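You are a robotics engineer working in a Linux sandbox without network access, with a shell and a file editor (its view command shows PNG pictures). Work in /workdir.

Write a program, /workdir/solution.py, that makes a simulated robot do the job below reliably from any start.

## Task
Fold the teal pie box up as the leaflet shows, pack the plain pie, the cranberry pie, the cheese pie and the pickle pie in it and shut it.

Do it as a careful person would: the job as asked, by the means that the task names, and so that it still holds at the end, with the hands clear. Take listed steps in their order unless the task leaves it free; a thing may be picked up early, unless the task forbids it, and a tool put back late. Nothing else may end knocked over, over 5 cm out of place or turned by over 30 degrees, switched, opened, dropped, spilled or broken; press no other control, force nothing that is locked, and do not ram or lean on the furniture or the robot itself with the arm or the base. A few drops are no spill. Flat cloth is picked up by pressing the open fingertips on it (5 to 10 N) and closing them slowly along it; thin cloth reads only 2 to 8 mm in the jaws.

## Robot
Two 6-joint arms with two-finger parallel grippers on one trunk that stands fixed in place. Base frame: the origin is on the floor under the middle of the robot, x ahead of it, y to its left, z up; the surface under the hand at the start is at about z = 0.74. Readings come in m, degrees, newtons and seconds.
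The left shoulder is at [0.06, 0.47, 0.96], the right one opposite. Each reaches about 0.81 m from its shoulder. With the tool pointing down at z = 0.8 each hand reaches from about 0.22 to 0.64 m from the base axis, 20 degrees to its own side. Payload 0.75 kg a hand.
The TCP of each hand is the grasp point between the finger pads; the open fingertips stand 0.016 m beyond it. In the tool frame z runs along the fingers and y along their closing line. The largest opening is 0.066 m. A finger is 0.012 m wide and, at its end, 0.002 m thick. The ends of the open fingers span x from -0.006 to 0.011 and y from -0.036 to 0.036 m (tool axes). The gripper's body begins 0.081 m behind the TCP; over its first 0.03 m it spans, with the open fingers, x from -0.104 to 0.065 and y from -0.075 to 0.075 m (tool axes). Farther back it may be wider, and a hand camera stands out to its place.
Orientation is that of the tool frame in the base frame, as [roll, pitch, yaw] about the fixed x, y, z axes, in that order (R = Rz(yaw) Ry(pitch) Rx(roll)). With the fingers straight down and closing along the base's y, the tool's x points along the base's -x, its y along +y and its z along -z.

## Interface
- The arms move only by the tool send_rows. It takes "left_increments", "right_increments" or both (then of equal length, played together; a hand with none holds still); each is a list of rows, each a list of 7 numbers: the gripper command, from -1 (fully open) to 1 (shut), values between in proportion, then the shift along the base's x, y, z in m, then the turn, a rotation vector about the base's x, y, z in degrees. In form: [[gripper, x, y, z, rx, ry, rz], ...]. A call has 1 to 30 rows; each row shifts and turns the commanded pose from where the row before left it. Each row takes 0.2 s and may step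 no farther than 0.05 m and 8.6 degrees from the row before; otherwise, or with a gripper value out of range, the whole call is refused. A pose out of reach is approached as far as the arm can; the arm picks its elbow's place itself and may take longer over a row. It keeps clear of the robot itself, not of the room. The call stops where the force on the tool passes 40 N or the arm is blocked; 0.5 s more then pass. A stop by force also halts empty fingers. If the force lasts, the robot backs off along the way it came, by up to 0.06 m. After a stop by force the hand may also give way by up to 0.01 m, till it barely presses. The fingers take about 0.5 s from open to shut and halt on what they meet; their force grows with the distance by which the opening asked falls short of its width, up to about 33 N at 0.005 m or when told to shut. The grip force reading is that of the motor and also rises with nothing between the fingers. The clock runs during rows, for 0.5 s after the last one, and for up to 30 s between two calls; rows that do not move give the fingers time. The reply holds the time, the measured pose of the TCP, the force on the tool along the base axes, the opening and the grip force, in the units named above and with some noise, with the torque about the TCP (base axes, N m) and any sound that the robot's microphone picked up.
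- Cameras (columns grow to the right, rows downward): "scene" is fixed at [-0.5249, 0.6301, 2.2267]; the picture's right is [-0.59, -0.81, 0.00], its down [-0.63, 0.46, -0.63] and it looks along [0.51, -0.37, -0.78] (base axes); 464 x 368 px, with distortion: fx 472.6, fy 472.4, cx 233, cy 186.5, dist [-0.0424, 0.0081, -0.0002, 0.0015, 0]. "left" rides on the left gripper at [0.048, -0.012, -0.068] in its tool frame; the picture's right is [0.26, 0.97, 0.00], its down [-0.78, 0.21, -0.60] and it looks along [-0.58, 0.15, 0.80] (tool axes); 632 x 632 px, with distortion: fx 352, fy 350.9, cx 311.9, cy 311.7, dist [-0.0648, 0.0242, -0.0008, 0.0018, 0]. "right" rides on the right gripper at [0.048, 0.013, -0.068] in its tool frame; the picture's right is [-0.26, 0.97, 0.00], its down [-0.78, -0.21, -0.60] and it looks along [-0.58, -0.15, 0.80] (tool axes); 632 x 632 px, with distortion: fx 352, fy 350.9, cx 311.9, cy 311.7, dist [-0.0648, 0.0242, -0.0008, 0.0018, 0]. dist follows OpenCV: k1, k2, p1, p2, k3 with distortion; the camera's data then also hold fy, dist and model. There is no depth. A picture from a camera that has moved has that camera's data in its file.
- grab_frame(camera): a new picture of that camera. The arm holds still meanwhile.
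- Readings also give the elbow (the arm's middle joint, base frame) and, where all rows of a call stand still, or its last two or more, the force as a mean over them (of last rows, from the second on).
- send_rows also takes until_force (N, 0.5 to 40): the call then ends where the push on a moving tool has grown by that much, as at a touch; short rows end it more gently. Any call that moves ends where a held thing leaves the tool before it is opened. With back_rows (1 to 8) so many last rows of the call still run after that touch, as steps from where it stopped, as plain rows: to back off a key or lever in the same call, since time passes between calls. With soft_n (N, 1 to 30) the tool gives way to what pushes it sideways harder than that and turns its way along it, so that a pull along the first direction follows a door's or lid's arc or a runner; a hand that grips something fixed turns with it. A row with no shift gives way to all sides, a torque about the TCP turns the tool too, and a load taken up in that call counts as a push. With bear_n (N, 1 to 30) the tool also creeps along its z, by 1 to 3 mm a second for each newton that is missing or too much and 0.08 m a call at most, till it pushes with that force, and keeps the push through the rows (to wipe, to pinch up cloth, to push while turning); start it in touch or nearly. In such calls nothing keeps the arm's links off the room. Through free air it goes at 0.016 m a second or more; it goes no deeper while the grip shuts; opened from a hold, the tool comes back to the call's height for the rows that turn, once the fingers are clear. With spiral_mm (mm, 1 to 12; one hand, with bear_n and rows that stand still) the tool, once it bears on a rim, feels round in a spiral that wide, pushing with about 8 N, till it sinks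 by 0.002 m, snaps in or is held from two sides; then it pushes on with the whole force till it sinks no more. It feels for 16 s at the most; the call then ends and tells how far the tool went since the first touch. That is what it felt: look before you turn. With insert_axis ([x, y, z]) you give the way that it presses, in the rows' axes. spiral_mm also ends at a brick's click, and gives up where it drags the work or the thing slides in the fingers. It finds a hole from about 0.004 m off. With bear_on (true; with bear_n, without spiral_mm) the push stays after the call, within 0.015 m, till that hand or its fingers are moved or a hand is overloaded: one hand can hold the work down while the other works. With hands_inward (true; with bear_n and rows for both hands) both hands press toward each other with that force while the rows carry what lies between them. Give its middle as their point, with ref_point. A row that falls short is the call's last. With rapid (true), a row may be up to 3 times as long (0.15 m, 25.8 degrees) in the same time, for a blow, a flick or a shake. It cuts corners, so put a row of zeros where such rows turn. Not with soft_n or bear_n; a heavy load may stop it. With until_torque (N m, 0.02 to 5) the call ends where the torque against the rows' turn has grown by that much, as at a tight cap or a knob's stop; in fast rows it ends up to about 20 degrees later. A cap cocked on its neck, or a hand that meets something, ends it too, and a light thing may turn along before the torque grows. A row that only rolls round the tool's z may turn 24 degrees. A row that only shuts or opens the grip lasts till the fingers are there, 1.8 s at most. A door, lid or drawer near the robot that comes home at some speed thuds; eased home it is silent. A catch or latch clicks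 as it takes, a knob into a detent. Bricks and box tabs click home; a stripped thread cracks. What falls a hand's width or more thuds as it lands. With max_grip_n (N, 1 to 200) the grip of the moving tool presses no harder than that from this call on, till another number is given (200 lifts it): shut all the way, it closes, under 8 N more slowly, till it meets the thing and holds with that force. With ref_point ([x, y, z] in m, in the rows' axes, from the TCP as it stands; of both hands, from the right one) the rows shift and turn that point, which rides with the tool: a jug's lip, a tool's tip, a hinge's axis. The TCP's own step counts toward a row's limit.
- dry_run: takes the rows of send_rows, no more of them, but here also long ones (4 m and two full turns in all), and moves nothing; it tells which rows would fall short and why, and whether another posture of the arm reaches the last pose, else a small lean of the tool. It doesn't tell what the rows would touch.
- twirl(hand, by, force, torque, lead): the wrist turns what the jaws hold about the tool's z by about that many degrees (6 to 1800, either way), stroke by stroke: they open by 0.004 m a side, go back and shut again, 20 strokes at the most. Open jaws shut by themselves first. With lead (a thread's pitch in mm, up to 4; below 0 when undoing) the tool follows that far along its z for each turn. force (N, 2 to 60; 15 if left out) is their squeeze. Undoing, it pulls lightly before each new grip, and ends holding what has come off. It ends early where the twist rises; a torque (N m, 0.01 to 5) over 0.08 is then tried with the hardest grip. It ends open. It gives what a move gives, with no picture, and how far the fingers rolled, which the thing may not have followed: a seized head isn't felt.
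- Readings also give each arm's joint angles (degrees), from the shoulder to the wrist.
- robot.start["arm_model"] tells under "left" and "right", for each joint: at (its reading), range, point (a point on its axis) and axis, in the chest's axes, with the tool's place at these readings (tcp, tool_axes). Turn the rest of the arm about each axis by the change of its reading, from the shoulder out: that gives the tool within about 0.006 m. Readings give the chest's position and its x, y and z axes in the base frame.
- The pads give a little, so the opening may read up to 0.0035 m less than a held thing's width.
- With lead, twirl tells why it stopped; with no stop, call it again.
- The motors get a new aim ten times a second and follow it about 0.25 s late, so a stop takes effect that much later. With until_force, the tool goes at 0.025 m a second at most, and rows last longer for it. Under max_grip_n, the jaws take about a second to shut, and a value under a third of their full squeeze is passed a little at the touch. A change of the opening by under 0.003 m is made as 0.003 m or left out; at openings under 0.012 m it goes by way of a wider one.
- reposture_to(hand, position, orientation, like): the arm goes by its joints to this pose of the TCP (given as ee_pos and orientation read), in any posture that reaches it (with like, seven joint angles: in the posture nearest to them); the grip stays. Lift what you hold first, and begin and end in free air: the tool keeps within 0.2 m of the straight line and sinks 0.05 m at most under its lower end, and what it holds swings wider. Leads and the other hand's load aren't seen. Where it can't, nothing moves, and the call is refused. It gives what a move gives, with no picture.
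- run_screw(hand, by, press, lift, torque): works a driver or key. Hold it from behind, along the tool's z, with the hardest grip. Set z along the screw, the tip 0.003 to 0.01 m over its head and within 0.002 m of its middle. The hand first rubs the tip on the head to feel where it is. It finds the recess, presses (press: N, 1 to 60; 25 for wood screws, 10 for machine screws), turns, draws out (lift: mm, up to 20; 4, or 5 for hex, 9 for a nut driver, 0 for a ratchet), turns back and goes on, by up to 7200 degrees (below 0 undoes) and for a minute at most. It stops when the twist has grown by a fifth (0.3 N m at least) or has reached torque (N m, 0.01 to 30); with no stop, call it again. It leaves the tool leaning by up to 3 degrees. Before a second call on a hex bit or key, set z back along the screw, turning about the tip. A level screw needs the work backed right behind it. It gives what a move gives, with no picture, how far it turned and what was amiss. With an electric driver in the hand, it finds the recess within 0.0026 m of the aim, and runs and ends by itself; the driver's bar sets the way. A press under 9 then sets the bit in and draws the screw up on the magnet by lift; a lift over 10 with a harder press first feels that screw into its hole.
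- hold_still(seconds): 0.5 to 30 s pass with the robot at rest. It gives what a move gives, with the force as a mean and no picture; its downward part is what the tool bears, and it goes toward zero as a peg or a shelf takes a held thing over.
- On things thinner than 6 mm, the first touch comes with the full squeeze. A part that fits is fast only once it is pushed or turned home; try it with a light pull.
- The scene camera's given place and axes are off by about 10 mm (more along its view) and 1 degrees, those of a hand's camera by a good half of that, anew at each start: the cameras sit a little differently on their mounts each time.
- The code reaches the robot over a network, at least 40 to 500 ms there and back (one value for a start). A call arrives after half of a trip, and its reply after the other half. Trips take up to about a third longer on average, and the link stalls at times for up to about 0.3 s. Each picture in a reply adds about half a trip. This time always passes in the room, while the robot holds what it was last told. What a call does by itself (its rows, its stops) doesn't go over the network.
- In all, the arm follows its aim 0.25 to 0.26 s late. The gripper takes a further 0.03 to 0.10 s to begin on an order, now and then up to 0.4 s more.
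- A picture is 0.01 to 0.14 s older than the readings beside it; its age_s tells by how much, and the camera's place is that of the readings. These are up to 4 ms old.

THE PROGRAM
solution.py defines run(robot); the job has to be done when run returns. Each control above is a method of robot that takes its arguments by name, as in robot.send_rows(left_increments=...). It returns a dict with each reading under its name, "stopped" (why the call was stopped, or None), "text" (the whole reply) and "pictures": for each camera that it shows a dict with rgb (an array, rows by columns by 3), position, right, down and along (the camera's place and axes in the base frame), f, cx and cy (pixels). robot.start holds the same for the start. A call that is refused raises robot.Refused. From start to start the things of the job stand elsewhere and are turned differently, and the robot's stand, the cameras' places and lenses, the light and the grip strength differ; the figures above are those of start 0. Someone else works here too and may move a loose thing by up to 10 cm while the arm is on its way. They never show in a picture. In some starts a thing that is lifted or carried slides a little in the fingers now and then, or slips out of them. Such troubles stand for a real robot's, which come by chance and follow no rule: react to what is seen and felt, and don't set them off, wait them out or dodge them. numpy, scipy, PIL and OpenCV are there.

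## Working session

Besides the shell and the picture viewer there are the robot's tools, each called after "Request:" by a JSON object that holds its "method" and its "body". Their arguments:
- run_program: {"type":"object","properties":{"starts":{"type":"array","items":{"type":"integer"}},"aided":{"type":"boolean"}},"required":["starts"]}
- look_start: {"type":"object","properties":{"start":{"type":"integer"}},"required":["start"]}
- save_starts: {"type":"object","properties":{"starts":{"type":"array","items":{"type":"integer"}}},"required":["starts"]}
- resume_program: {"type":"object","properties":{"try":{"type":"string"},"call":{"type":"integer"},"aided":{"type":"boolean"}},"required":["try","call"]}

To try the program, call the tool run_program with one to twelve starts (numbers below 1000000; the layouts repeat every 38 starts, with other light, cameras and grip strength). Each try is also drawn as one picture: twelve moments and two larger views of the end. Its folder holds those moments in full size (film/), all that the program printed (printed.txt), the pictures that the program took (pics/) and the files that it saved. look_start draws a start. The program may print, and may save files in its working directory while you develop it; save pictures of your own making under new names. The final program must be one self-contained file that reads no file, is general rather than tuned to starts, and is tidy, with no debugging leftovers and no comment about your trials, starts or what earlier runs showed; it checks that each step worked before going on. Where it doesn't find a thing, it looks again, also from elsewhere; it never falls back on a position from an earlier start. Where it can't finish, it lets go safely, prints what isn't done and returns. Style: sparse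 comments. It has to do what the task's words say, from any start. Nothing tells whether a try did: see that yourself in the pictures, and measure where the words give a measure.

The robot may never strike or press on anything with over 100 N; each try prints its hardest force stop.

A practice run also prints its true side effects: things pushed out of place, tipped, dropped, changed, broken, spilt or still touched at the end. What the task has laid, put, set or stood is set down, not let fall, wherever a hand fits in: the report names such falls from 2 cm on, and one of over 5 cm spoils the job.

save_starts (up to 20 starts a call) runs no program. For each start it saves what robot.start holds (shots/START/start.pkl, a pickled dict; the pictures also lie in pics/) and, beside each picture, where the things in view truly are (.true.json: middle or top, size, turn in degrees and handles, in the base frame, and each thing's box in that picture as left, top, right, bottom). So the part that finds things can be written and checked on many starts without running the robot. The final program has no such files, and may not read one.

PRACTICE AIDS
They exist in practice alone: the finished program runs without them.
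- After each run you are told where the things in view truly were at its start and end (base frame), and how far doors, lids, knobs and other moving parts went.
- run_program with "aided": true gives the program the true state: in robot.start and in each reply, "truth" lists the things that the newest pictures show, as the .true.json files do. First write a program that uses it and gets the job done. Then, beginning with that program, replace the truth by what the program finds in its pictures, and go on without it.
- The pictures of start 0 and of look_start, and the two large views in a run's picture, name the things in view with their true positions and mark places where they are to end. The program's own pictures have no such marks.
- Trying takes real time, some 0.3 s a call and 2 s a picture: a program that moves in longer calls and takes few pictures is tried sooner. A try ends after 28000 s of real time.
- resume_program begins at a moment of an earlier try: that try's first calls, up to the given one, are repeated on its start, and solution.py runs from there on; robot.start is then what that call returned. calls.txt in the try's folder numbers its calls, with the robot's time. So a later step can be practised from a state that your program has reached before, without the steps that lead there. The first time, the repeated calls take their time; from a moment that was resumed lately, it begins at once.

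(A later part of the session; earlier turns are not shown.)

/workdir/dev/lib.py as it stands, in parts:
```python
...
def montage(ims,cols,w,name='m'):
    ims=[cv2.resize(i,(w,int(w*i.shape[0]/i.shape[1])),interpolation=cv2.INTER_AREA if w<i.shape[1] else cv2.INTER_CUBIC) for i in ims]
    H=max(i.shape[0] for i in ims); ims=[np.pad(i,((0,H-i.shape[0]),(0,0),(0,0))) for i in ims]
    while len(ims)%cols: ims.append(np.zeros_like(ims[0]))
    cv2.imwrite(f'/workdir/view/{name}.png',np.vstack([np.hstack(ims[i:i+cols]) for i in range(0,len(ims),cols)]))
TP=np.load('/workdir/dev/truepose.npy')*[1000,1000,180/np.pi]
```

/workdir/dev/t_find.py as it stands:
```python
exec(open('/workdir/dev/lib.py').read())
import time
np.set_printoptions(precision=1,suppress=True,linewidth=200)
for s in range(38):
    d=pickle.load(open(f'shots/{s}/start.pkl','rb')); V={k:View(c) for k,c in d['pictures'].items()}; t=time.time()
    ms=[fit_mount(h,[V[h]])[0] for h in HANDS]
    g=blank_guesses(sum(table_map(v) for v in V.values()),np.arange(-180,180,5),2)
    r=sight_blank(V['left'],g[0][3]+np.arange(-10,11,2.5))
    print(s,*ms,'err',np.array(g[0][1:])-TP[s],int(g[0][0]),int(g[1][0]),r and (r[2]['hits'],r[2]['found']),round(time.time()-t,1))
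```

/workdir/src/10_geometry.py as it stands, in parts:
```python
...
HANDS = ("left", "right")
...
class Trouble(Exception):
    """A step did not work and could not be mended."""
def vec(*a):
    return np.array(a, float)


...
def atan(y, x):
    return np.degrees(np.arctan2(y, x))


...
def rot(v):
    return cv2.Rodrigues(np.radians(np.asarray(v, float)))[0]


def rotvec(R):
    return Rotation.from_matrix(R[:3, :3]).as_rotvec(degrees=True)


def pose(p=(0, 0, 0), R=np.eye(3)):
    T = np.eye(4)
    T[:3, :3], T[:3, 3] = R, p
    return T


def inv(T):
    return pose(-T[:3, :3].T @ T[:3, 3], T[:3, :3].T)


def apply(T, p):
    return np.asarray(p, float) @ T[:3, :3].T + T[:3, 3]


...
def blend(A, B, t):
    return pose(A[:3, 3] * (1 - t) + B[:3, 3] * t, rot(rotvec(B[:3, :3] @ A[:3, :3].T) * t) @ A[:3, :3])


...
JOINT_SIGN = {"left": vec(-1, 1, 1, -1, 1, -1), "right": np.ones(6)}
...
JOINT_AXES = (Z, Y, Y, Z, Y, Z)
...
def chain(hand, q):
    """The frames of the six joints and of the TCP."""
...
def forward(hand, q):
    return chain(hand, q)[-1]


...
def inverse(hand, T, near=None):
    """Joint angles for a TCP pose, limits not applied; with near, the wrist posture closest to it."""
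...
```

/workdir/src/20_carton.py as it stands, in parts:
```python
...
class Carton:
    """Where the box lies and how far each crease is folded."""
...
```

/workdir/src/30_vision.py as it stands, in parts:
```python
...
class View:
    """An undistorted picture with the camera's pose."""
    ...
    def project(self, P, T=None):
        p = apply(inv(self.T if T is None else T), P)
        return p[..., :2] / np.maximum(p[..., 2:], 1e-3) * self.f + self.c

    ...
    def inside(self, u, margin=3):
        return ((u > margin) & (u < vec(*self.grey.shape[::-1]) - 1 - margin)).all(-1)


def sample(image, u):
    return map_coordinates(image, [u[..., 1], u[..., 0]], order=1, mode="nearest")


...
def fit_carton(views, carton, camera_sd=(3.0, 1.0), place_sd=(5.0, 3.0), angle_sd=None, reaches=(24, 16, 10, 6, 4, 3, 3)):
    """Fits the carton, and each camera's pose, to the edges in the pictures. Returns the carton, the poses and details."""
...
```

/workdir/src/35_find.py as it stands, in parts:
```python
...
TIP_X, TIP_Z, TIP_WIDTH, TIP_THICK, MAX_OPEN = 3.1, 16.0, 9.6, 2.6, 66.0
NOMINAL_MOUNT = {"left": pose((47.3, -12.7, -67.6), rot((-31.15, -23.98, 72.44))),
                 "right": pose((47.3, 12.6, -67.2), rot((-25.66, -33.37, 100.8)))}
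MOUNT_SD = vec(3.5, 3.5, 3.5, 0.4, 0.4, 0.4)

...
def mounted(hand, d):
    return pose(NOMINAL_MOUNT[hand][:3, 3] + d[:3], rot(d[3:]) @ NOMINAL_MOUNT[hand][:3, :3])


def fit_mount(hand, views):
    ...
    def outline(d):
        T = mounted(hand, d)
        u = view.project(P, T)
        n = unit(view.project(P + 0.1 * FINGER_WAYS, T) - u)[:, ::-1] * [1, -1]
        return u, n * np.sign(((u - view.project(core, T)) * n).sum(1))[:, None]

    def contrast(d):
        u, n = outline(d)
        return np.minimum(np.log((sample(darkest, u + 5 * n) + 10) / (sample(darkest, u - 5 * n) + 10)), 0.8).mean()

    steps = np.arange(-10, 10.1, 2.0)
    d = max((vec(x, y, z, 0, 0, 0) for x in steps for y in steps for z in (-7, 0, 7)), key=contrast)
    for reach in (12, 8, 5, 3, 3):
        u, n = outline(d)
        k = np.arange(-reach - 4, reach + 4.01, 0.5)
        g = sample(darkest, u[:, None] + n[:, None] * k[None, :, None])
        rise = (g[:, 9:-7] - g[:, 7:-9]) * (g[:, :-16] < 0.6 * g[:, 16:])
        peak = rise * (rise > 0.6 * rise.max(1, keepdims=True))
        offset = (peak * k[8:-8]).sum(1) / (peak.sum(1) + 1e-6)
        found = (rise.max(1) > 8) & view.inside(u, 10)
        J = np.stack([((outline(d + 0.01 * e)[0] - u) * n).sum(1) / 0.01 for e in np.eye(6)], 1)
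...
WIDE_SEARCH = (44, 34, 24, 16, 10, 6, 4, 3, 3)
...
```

```bash
cd /workdir; python3 - <<'E'
s=open('src/35_find.py').read()
a=s.index("    def contrast(d):"); b=s.index("    for reach in (12, 8, 5, 3, 3):")
s=s[:a]+'''    shade, n = np.log(cv2.GaussianBlur(darkest, (0, 0), 2.5) + 10), outline(np.zeros(6))[1]
    steps = np.arange(-16, 16.1, 1.0)
    shifts = np.stack(np.meshgrid(steps, steps, steps[::2]), -1).reshape(-1, 3)
    u = view.project(P[::3] - shifts[:, None], NOMINAL_MOUNT[hand])
    contrast = np.minimum(sample(shade, u + 3 * n[::3]) - sample(shade, u - 3 * n[::3]), 0.8).mean(1)
    d = np.r_[shifts[contrast.argmax()], 0, 0, 0]
'''+s[b:]
s=s.replace("for reach in (12, 8, 5, 3, 3):","for reach in (8, 5, 3, 3):").replace("MOUNT_SD = vec(3.5, 3.5, 3.5,","MOUNT_SD = vec(4.0, 4.0, 5.5,")
open('src/35_find.py','w').write(s)
E
python3 dev/t_find.py | cut -c1-75 | sed -n '2p;3p;17p;19p;23p;26p;30p;35p'; python3 dev/t_find.py | grep -c '0. 0. 0. 0. 0. 0.'
cat > src/40_rig.py <<'E'
# ---------------------------------------------------------------- the arms

PLAY = vec(0.18, 0.77, 0.46, 0.28, 0.22, 0.3)
MASSES = ((1, vec(20, 0, 200), 0.8), (2, vec(0, 0, 120), 0.4), (3, vec(0, 0, 60), 0.4), (4, vec(0, 0, 50), 0.2),
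          (5, vec(-10, 0, -10), 0.6))
ARM_SD = np.r_[1.0, 1.0, 1.0, 2.5, 2.5, 2.5, 0.12, 0.2, 0.4, 0.4]


def gravity_torque(hand, q):
    """What the arm's weight puts on joints 2 to 5, in N m."""
    frames = chain(hand, q)
    torque = np.zeros(6)
    for link, centre, mass in MASSES:
        p = apply(frames[link], centre)
        for j in range(1, link + 1):
            r, axis = p - frames[j][:3, 3], frames[j][:3, :3] @ JOINT_AXES[j]
            torque[j] += mass * 9.81e-3 * (r[0] * axis[1] - r[1] * axis[0])
    return torque[1:5]


def joint_error(errors, torque):
    return errors[:6] + np.r_[0, errors[6:] * torque, 0]


def fingertip(opening, finger=0):
    """The end of a finger's pad (finger 1 or -1) or the point midway between the two (0), in the tool frame."""
    return vec(TIP_X, finger * opening / 2, TIP_Z)


class Arm:
    """One arm: its readings, its command and what is known of its errors. Poses are true ones unless called read."""

    def __init__(self, hand, reply):
        self.hand = hand
        self.errors, self.mount = np.zeros(10), NOMINAL_MOUNT[hand]
        self.joints, self.lean, self.bias = None, np.zeros(6), np.zeros(6)
        self.update(reply)
        self.command, self.aimed, self.grip = self.joints.copy(), self.joints.copy(), MAX_OPEN

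    def update(self, reply):
        h = self.hand
        self.read = pose(np.asarray(reply[h + "_ee_pos"]) * 1000,
                         Rotation.from_euler("xyz", reply[h + "_orientation"], degrees=True).as_matrix())
        self.joints = inverse(h, self.read, np.delete(reply[h + "_joint angles"], 2) * JOINT_SIGN[h])
        self.opening = reply[h + "_grip_width"] * 1000
        self.force = np.asarray(reply[h + "_force"], float)

    def error_at(self, q):
        return joint_error(self.errors, gravity_torque(self.hand, q))

    def pose_at(self, q):
        return forward(self.hand, q + self.error_at(q))

    def joints_for(self, T, near=None):
        q = inverse(self.hand, T, near)
        return q - self.error_at(q)

    @property
    def T(self):
        return self.pose_at(self.joints)

    @property
    def goal(self):
        return self.pose_at(self.aimed)

    def tip(self, finger=0):
        return apply(self.T, fingertip(self.opening, finger))

    def row(self, q, grip):
        """The next row towards joint angles q, leading each joint by its friction."""
        self.lean = np.clip(self.lean + (q - self.aimed) / (0.35 * PLAY), -1, 1)
        self.aimed, self.grip = q, grip
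        return self.row_to(q - self.bias + PLAY * self.lean)

    def row_to(self, command):
        A, B = forward(self.hand, self.command), forward(self.hand, command)
        self.command = command
        return [float(v) for v in (np.clip(1 - 2 * self.grip / MAX_OPEN, -1, 1), *(B[:3, 3] - A[:3, 3]) / 1000,
                                   *rotvec(B[:3, :3] @ A[:3, :3].T))]

    def learn_bias(self, gain):
        miss = self.joints - self.aimed
        sure = np.abs(self.lean) > 0.9
        self.bias = np.clip(self.bias + gain * miss * np.where(sure, 1, 0.5), -4, 4)


class Rig:
    """Both arms and the cameras."""

    def __init__(self, robot):
        self.robot = robot
        self.arms = {h: Arm(h, robot.start) for h in HANDS}
        self.heard = ""

    def __getitem__(self, hand):
        return self.arms[hand]

    def take(self, reply):
        for arm in self.arms.values():
            arm.update(reply)
        self.heard += " ".join(line for line in reply["text"].splitlines() if "sound" in line or "heard" in line)
        if reply["stopped"]:
            for arm in self.arms.values():
                arm.command, arm.aimed, arm.lean = arm.joints - arm.bias, arm.joints.copy(), np.zeros(6)
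            raise Trouble(f"the move was stopped: {reply['stopped']}")

    def play(self, tracks, **options):
        """Plays lists of (joint angles, opening), one item a row, on one or both arms."""
        count = max(map(len, tracks.values()))
        tracks = {h: t + t[-1:] * (count - len(t)) for h, t in tracks.items()}
        for first in range(0, count, 30):
            rows = {h + "_increments": [self[h].row(*item) for item in t[first:first + 30]] for h, t in tracks.items()}
            self.take(self.robot.send_rows(**rows, **options))

    def track(self, hand, poses, grip=None, step=6.0, turn=3.0):
        """Rows along straight lines through the poses, at most step mm and turn degrees each."""
        arm = self[hand]
        grip = arm.grip if grip is None else grip
        A, q, track = arm.goal, arm.aimed, []
        for B in poses:
            far = np.linalg.norm(apply(B, Z * TIP_Z) - apply(A, Z * TIP_Z))
            count = int(np.ceil(max(far / step, np.linalg.norm(rotvec(B @ inv(A))) / turn, 1e-3)))
            for k in range(1, count + 1):
                q = arm.joints_for(blend(A @ pose(Z * TIP_Z), B @ pose(Z * TIP_Z), k / count) @ pose(-Z * TIP_Z), q)
                track.append((q, grip))
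            A = B
        return track

    def swing(self, hand, stations, grip=None, step=4.0):
        """Rows along straight lines in joint space."""
        arm = self[hand]
        grip = arm.grip if grip is None else grip
        a, track = arm.aimed, []
        for b in stations:
            far = np.linalg.norm(forward(hand, b)[:3, 3] - forward(hand, a)[:3, 3])
            turn = np.linalg.norm(rotvec(forward(hand, b) @ inv(forward(hand, a))))
            count = int(np.ceil(max(np.abs((b - a) * [1.3, 1.3, 1, 0.7, 0.8, 0.7]).max(), far / 7, turn * 0.7, 1e-3) / step))
            track += [(a + (b - a) * k / count, grip) for k in range(1, count + 1)]
            a = b
        return track

    def move(self, hand, poses, grip=None, step=6.0, turn=3.0, **options):
        self.play({hand: self.track(hand, poses, grip, step, turn)}, **options)

    def settle(self, *hands, within=1.2, tries=3):
        """In free air: takes out what is left between the aim and the readings."""
        for _ in range(tries):
            for h in hands:
                self[h].learn_bias(0.8)
            off = [h for h in hands if np.linalg.norm(apply(self[h].T - self[h].goal, Z * TIP_Z)) > within]
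            if not off:
                return
            self.play({h: [(self[h].aimed, self[h].grip)] for h in off})

    def grip(self, hand, opening, rows=2, **options):
        self.play({hand: [(self[hand].aimed, opening)] * rows}, **options)

    def look(self, camera):
        view = View(self.robot.grab_frame(camera=camera)["pictures"][camera])
        if camera in HANDS:
            view.T = self[camera].T @ self[camera].mount
        return view


def solve_arms(sightings, mounts, carton):
    """Joint errors, camera mounts and the blank's place that best explain the sightings (hand, joints, pose, covariance)."""
    floor = np.diag(vec(0.4, 0.4, 0.4, 0.07, 0.07, 0.07) ** 2)
    torques = [gravity_torque(h, q) for h, q, _, _ in sightings]
    roots = [np.linalg.cholesky(np.linalg.inv(cov + floor)).T for _, _, _, cov in sightings]

    def parts(x):
        arms = {h: (x[16 * i:16 * i + 10], x[16 * i + 10:16 * i + 16]) for i, h in enumerate(HANDS)}
        return arms, pose(carton.T[:3, 3] + [x[32], x[33], 0], rot(Z * x[34]) @ carton.T[:3, :3])

    def misses(x):
        arms, B = parts(x)
        out = []
        for (h, q, relative, _), torque, root in zip(sightings, torques, roots):
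            seen, told = B @ relative, forward(h, q + joint_error(arms[h][0], torque)) @ mounted(h, arms[h][1])
            out.append(root @ np.r_[seen[:3, 3] - told[:3, 3], rotvec(seen[:3, :3] @ told[:3, :3].T)])
        priors = [np.r_[arms[h][0] / ARM_SD, np.linalg.cholesky(mounts[h][1]).T @ (arms[h][1] - mounts[h][0])] for h in HANDS]
        return np.concatenate(out + priors + [x[32:] / 100])

    x = np.r_[np.zeros(10), mounts["left"][0], np.zeros(10), mounts["right"][0], 0, 0, 0]
    n = 6 * len(sightings)
    for attempt in range(6):
        r = misses(x)
        J = np.stack([(misses(x + 1e-3 * e) - r) / 1e-3 for e in np.eye(len(x))], 1)
        w = np.ones(len(r))
        if attempt > 1:
            w[:n] = np.repeat(1 / (1 + (r[:n].reshape(-1, 6) ** 2).sum(1) / 30), 6)
        x -= np.linalg.solve(J.T @ (J * w[:, None]), J.T @ (w * r))
    arms, B = parts(x)
    return arms, Carton(B[0, 3], B[1, 3], atan(B[1, 0], B[0, 0])), np.linalg.norm(misses(x)[:n].reshape(-1, 6), axis=1)
E
cat > dev/leaflet.py <<'E'
exec(open('/workdir/dev/lib.py').read())
ims=[]
for s in [0,3,7,8,12,13,17,18,22,24,25,26,30,31,34]:
    d=pickle.load(open(f'shots/{s}/start.pkl','rb')); V={k:View(c) for k,c in d['pictures'].items()}
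    c,(T,S),info=fit_carton([V['left'],V['scene']],Carton(*TP[s]),(15,4),(0.01,0.01),reaches=WIDE_SEARCH)
    yy,xx=np.meshgrid(np.arange(600,-450,-2.),np.arange(800,50,-2.)); P=np.stack([xx,yy,0*xx+740],-1)
    u=V['scene'].project(P,S).astype(np.float32); im=cv2.remap(V['scene'].rgb[...,::-1],u[...,0],u[...,1],cv2.INTER_LINEAR)
    u=V['left'].project(P,T).astype(np.float32); im2=cv2.remap(V['left'].rgb[...,::-1],u[...,0],u[...,1],cv2.INTER_LINEAR)
    m=(im2.mean(-1)>45)&V['left'].inside(u)|((im.mean(-1)<60)&V['left'].inside(u)); im[m]=im2[m]
    for x in range(100,800,100): cv2.line(im,(0,(800-x)//2),(600,(800-x)//2),(0,0,255) if x==400 else (0,200,255),1)
    for y in range(-400,600,100): cv2.line(im,((600-y)//2,0),((600-y)//2,600),(0,0,255) if y==0 else (0,200,255),1)
    cv2.putText(im,str(s),(5,25),0,1,(255,0,0),2); ims.append(im)
montage(ims,4,480)
E
python3 dev/leaflet.py
```

```text
1 [-1.7 -2.4 11.4 -0.5 -0.2  0.1] [ 0.1  3.8 -3.8 -0.  -0.1  0.3] err [-14.
2 [-7.9  2.1  3.4  0.3  0.1 -0. ] [ 2.6  2.  -2.3 -0.4  0.1 -0.3] err [ 9.6
16 [ 2.1 -2.8  5.8  0.4 -0.1 -0.4] [-9.3 -4.5 16.9  0.  -0.   0.4] err [18.
18 [-1.7 -2.4  0.8 -0.2 -0.   0.1] [-0.4  0.8  3.9  0.1 -0.1  0.1] err [-2.
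22 [  9.5   5.1 -10.4  -0.1   0.4  -0.2] [-1.7 -4.1 -1.3  0.2 -0.2 -0.2] er
25 [  4.9  -0.9 -12.6   0.3  -0.1   0.3] [-9.  -2.4 17.   0.5  0.  -0.7] er
29 [-7.2  5.2 14.8 -0.6 -0.1  0.6] [ 7.  -1.5  2.4  0.2  0.1 -0.1] err [13.
34 [ 3.1 -3.8 -5.4 -0.4 -0.   0.4] [  1.3  -0.9 -13.   -0.4   0.    0.2] er
0
```

View /workdir/view/m.png

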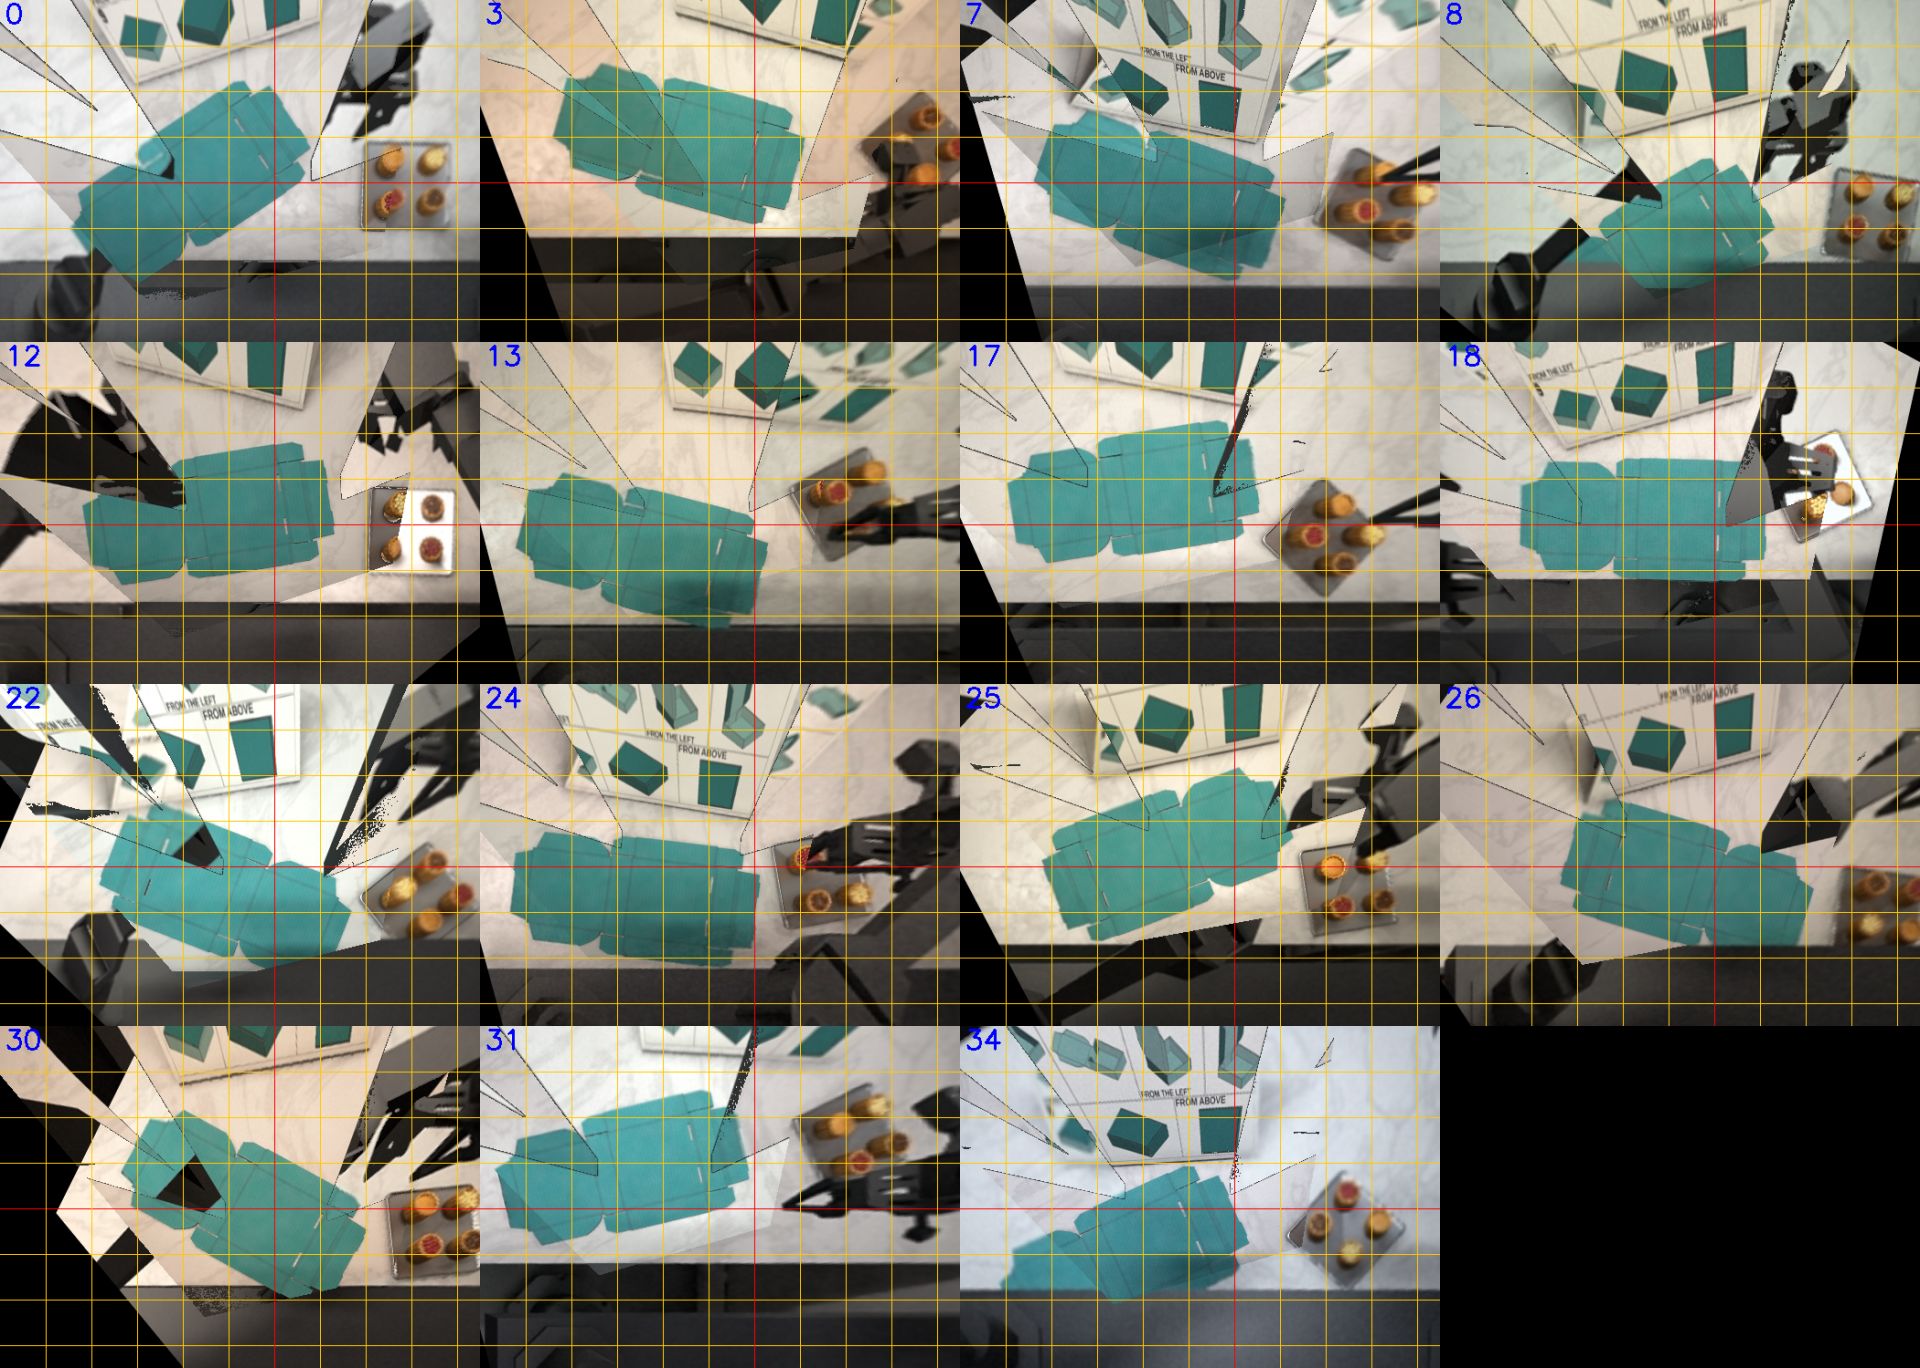

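```bash
cd /workdir && wc -l src/*.py dev/*.py dev/exp/*.py && cat src/10_geometry.py src/20_carton.py
```

```text
  142 src/10_geometry.py
  103 src/20_carton.py
  137 src/30_vision.py
  106 src/35_find.py
  194 src/40_rig.py
   10 dev/an1.py
   13 dev/an2.py
   23 dev/an3.py
   17 dev/an4.py
    6 dev/build.py
   66 dev/calib_outline.py
   14 dev/devlog.py
   10 dev/fing.py
   40 dev/fing2.py
   31 dev/geom.py
   21 dev/gr.py
    7 dev/leaf.py
   13 dev/leaflet.py
   33 dev/lib.py
    9 dev/mont.py
   15 dev/overview.py
   20 dev/rect0.py
    9 dev/t_find.py
   30 dev/exp/calib.py
   19 dev/exp/fric.py
 1088 total
"""Folds the teal pie box, packs the four pies and shuts the lid.

Lengths are in mm and angles in degrees unless a name says otherwise. Poses are 4x4 matrices.
The box frame has its origin on the table under the middle of the floor panel and y towards the lid.
"""
import cv2
import numpy as np
from scipy.ndimage import map_coordinates
from scipy.spatial.transform import Rotation

TABLE = 740.0
HANDS = ("left", "right")
X, Y, Z = np.eye(3)


class Trouble(Exception):
    """A step did not work and could not be mended."""


def vec(*a):
    return np.array(a, float)


def unit(v):
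    v = np.asarray(v, float)
    return v / (np.linalg.norm(v, axis=-1, keepdims=True) + 1e-12)


def sin(a):
    return np.sin(np.radians(a))


def cos(a):
    return np.cos(np.radians(a))


def atan(y, x):
    return np.degrees(np.arctan2(y, x))


def wrap(a):
    return (a + 180.0) % 360.0 - 180.0


def rot(v):
    return cv2.Rodrigues(np.radians(np.asarray(v, float)))[0]


def rotvec(R):
    return Rotation.from_matrix(R[:3, :3]).as_rotvec(degrees=True)


def pose(p=(0, 0, 0), R=np.eye(3)):
    T = np.eye(4)
    T[:3, :3], T[:3, 3] = R, p
    return T


def inv(T):
    return pose(-T[:3, :3].T @ T[:3, 3], T[:3, :3].T)


def apply(T, p):
    return np.asarray(p, float) @ T[:3, :3].T + T[:3, 3]


def about(point, v):
    R = rot(v)
    return pose(point - R @ point, R)


def nudge(d):
    return pose(d[:3], rot(d[3:]))


def blend(A, B, t):
    return pose(A[:3, 3] * (1 - t) + B[:3, 3] * t, rot(rotvec(B[:3, :3] @ A[:3, :3].T) * t) @ A[:3, :3])


def aim(along, x_hint):
    """The tool orientation whose fingers point along a direction, with its x as near as can be to x_hint."""
    z = unit(along)
    y = unit(np.cross(z, x_hint))
    return np.stack([np.cross(y, z), y, z], 1)


def slant(heading, tilt):
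    return vec(sin(tilt) * cos(heading), sin(tilt) * sin(heading), -cos(tilt))


# ---------------------------------------------------------------- arm kinematics

SHOULDER = {"left": vec(60, 470, 960), "right": vec(60, -470, 960)}
JOINT_SIGN = {"left": vec(-1, 1, 1, -1, 1, -1), "right": np.ones(6)}
JOINT_LOW, JOINT_HIGH = vec(-175, -104, 2, -175, -105, -175), vec(175, 70, 178, 175, 126, 175)
JOINT_AXES = (Z, Y, Y, Z, Y, Z)
LINKS = (vec(0, 0, 0), vec(0, 0, 0), vec(59.55, 0, 300), vec(0, 0, 200), vec(0, 0, 100), vec(0, 0, 104.7))
FLANGE_TO_TCP = 95.0
UPPER_ARM, FOREARM, WRIST_TO_TCP = float(np.hypot(59.55, 300)), 300.0, 199.7


def chain(hand, q):
    """The frames of the six joints and of the TCP."""
    T, frames = pose(SHOULDER[hand]), []
    for link, axis, angle in zip(LINKS, JOINT_AXES, q):
        T = T @ pose(link, rot(axis * angle))
        frames.append(T)
    return frames + [T @ pose(Z * FLANGE_TO_TCP)]


def forward(hand, q):
    return chain(hand, q)[-1]


def jacobian(hand, q):
    """TCP shift (mm) and turn (rad) for each joint's turn (rad)."""
    frames = chain(hand, q)
    axes = np.array([T[:3, :3] @ a for T, a in zip(frames, JOINT_AXES)])
    arms = frames[-1][:3, 3] - np.array([T[:3, 3] for T in frames[:6]])
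    return np.vstack([np.cross(axes, arms).T, axes.T])


def inverse(hand, T, near=None):
    """Joint angles for a TCP pose, limits not applied; with near, the wrist posture closest to it."""
    w = T[:3, 3] - WRIST_TO_TCP * T[:3, 2] - SHOULDER[hand]
    d = min(np.linalg.norm(w), UPPER_ARM + FOREARM - 1e-6)
    bend = np.degrees(np.arccos(np.clip((d * d - UPPER_ARM ** 2 - FOREARM ** 2) / (2 * UPPER_ARM * FOREARM), -1, 1)))
    offset = atan(59.55, 300)
    q1 = atan(w[1], w[0])
    q2 = atan(np.hypot(w[0], w[1]), w[2]) - atan(FOREARM * sin(bend), UPPER_ARM + FOREARM * cos(bend)) - offset
    q3 = bend + offset
    W = (rot(Z * q1) @ rot(Y * (q2 + q3))).T @ T[:3, :3]
    q = vec(q1, q2, q3, atan(W[1, 2], W[0, 2]), atan(np.hypot(W[0, 2], W[1, 2]), W[2, 2]), atan(W[2, 1], -W[2, 0]))
    if near is None:
        return q
    options = [near + wrap(o - near) for o in (q, q * [1, 1, 1, 1, -1, 1] + [0, 0, 0, 180, 0, 180])]
    return min(options, key=lambda o: np.abs(o - near).sum())


def joint_margin(q):
    """Degrees left before a joint limit or the stretched elbow."""
    return min((q - JOINT_LOW).min(), (JOINT_HIGH - q).min(), q[2] - 24.0)
# ---------------------------------------------------------------- the carton

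CARD = 2.7


def _mirrored(half):
    return half + [(-x, y) for x, y in reversed(half)]


# name: parent, a point on the crease, the axis that folds it up, outline in the flat blank
PANELS = {
    "floor": (None, (0, 0), Z, _mirrored([(86.5, -91.5), (86.5, 91.5)])),
    "front": ("floor", (0, -91.6), -X, _mirrored([(88.3, -136.7), (88.3, -100), (86.5, -91.5)])),
    "ridge": ("front", (0, -136.7), -X, _mirrored([(84.1, -143.5), (84.4, -136.7)])),
    "inner": ("ridge", (0, -143.5), -X, _mirrored([(81.6, -185.3), (84.1, -143.5)])),
    "back": ("floor", (0, 91.5), X, _mirrored([(86.5, 91.5), (86.5, 136.4)])),
    "lid": ("back", (0, 136.4), X, _mirrored([(82.1, 136.4), (82.1, 309.6)])),
    "flap": ("lid", (0, 309.6), X, _mirrored([(77, 309.6), (65, 346.2)])),
}
SIGN = {1: "+", -1: "-"}
for _s, _n in SIGN.items():
    for _name, _parent, _pivot, _axis, _outline in (
        ("side", "floor", (86.5, 0), -_s * Y, [(86.5, -88.3), (131.85, -88.3), (131.85, 88.3), (86.5, 88.3)]),
        ("fear", "side" + _n, (110, -88.3), -X, [(90.5, -145.6), (120, -145.6), (130.1, -126), (130.1, -88.3), (90.5, -88.3)]),
        ("bear", "side" + _n, (110, 88.3), X, [(90.2, 88.3), (129.8, 88.3), (129.8, 121.5), (120, 141.8), (90.2, 141.8)]),
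        ("wing", "lid", (82.1, 223), -_s * Y,
         [(82.1, 143.5), (89, 145.3), (96, 149.6), (105, 159), (118.7, 183), (118.7, 290), (82.1, 303)]),
        ("tab", "inner", (48, -185.3), Z, [(31.5, -188.3), (64, -188.3), (65.5, -185.3), (30, -185.3)]),
    ):
        PANELS[_name + _n] = (_parent, (_s * _pivot[0], _pivot[1]), _axis, [(_s * x, y) for x, y in _outline][::_s])
NAMES = list(PANELS)
CREASES = [n for n in NAMES if n != "floor" and not n.startswith("tab")]
OUTLINES = [np.array(PANELS[n][3], float) for n in NAMES]


def _moves(crease, name):
    return name is not None and (name == crease or _moves(crease, PANELS[name][0]))


MOVED_BY = np.array([[_moves(c, n) for c in CREASES] for n in NAMES])


def _edge_samples(step=3.5):
    points, normals, owner = [], [], []
    for i, outline in enumerate(OUTLINES):
        for a, b in zip(outline, np.roll(outline, -1, 0)):
            length = np.linalg.norm(b - a)
            for t in np.linspace(2, length - 2, max(int(length / step), 1)) if length > 6 else ():
                points.append([*(a + (b - a) * t / length), 0])
                normals.append(vec(b[1] - a[1], a[0] - b[0], 0) / length)
                owner.append(i)
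    return np.array(points), np.array(normals), np.array(owner)


EDGE_POINTS, EDGE_NORMALS, EDGE_OWNER = _edge_samples()
EDGE_LINES = [np.c_[n := unit((np.roll(o, -1, 0) - o)[:, ::-1] * [1, -1]), -(n * o).sum(1)] for o in OUTLINES]


class Carton:
    """Where the box lies and how far each crease is folded."""

    def __init__(self, x, y, yaw, angles=None):
        self.T = pose((x, y, TABLE), rot(Z * yaw))
        self.angles = dict.fromkeys(CREASES, 0.0) | (angles or {})

    def bent(self, angles=None):
        twin = Carton(0, 0, 0, self.angles | (angles or {}))
        twin.T = self.T.copy()
        return twin

    @property
    def yaw(self):
        return atan(self.T[1, 0], self.T[0, 0])

    def at(self, *p):
        return apply(self.T, vec(*p))

    def way(self, *v):
        return self.T[:3, :3] @ vec(*v)

    def frames(self):
        """For each panel, the map from the flat blank's mid-plane to the room."""
        out = {}
        for name, (parent, pivot, axis, _) in PANELS.items():
            out[name] = self.T @ pose(Z * CARD / 2) if parent is None else \
                out[parent] @ about(vec(*pivot, 0), axis * self.angles.get(name, 0.0))
        return out

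    def point(self, name, x, y, z=0.0):
        return apply(self.frames()[name], vec(x, y, z))


def first_hit(frames, origin, rays, grow=0.0):
    """How far along each ray the nearest panel lies (inf for none), and which one it is."""
    best, which = np.full(len(rays), np.inf), np.full(len(rays), -1)
    for i, (T, lines) in enumerate(zip(frames, EDGE_LINES)):
        o, d = (origin - T[:3, 3]) @ T[:3, :3], rays @ T[:3, :3]
        for face in (CARD / 2, -CARD / 2):
            t = (face - o[2]) / np.where(np.abs(d[:, 2]) < 1e-9, 1e-9, d[:, 2])
            inside = ((o[:2] + d[:, :2] * t[:, None]) @ lines[:, :2].T + lines[:, 2] < grow).all(1)
            hit = inside & (t > 0) & (t < best)
            best[hit], which[hit] = t[hit], i
    return best, which
```

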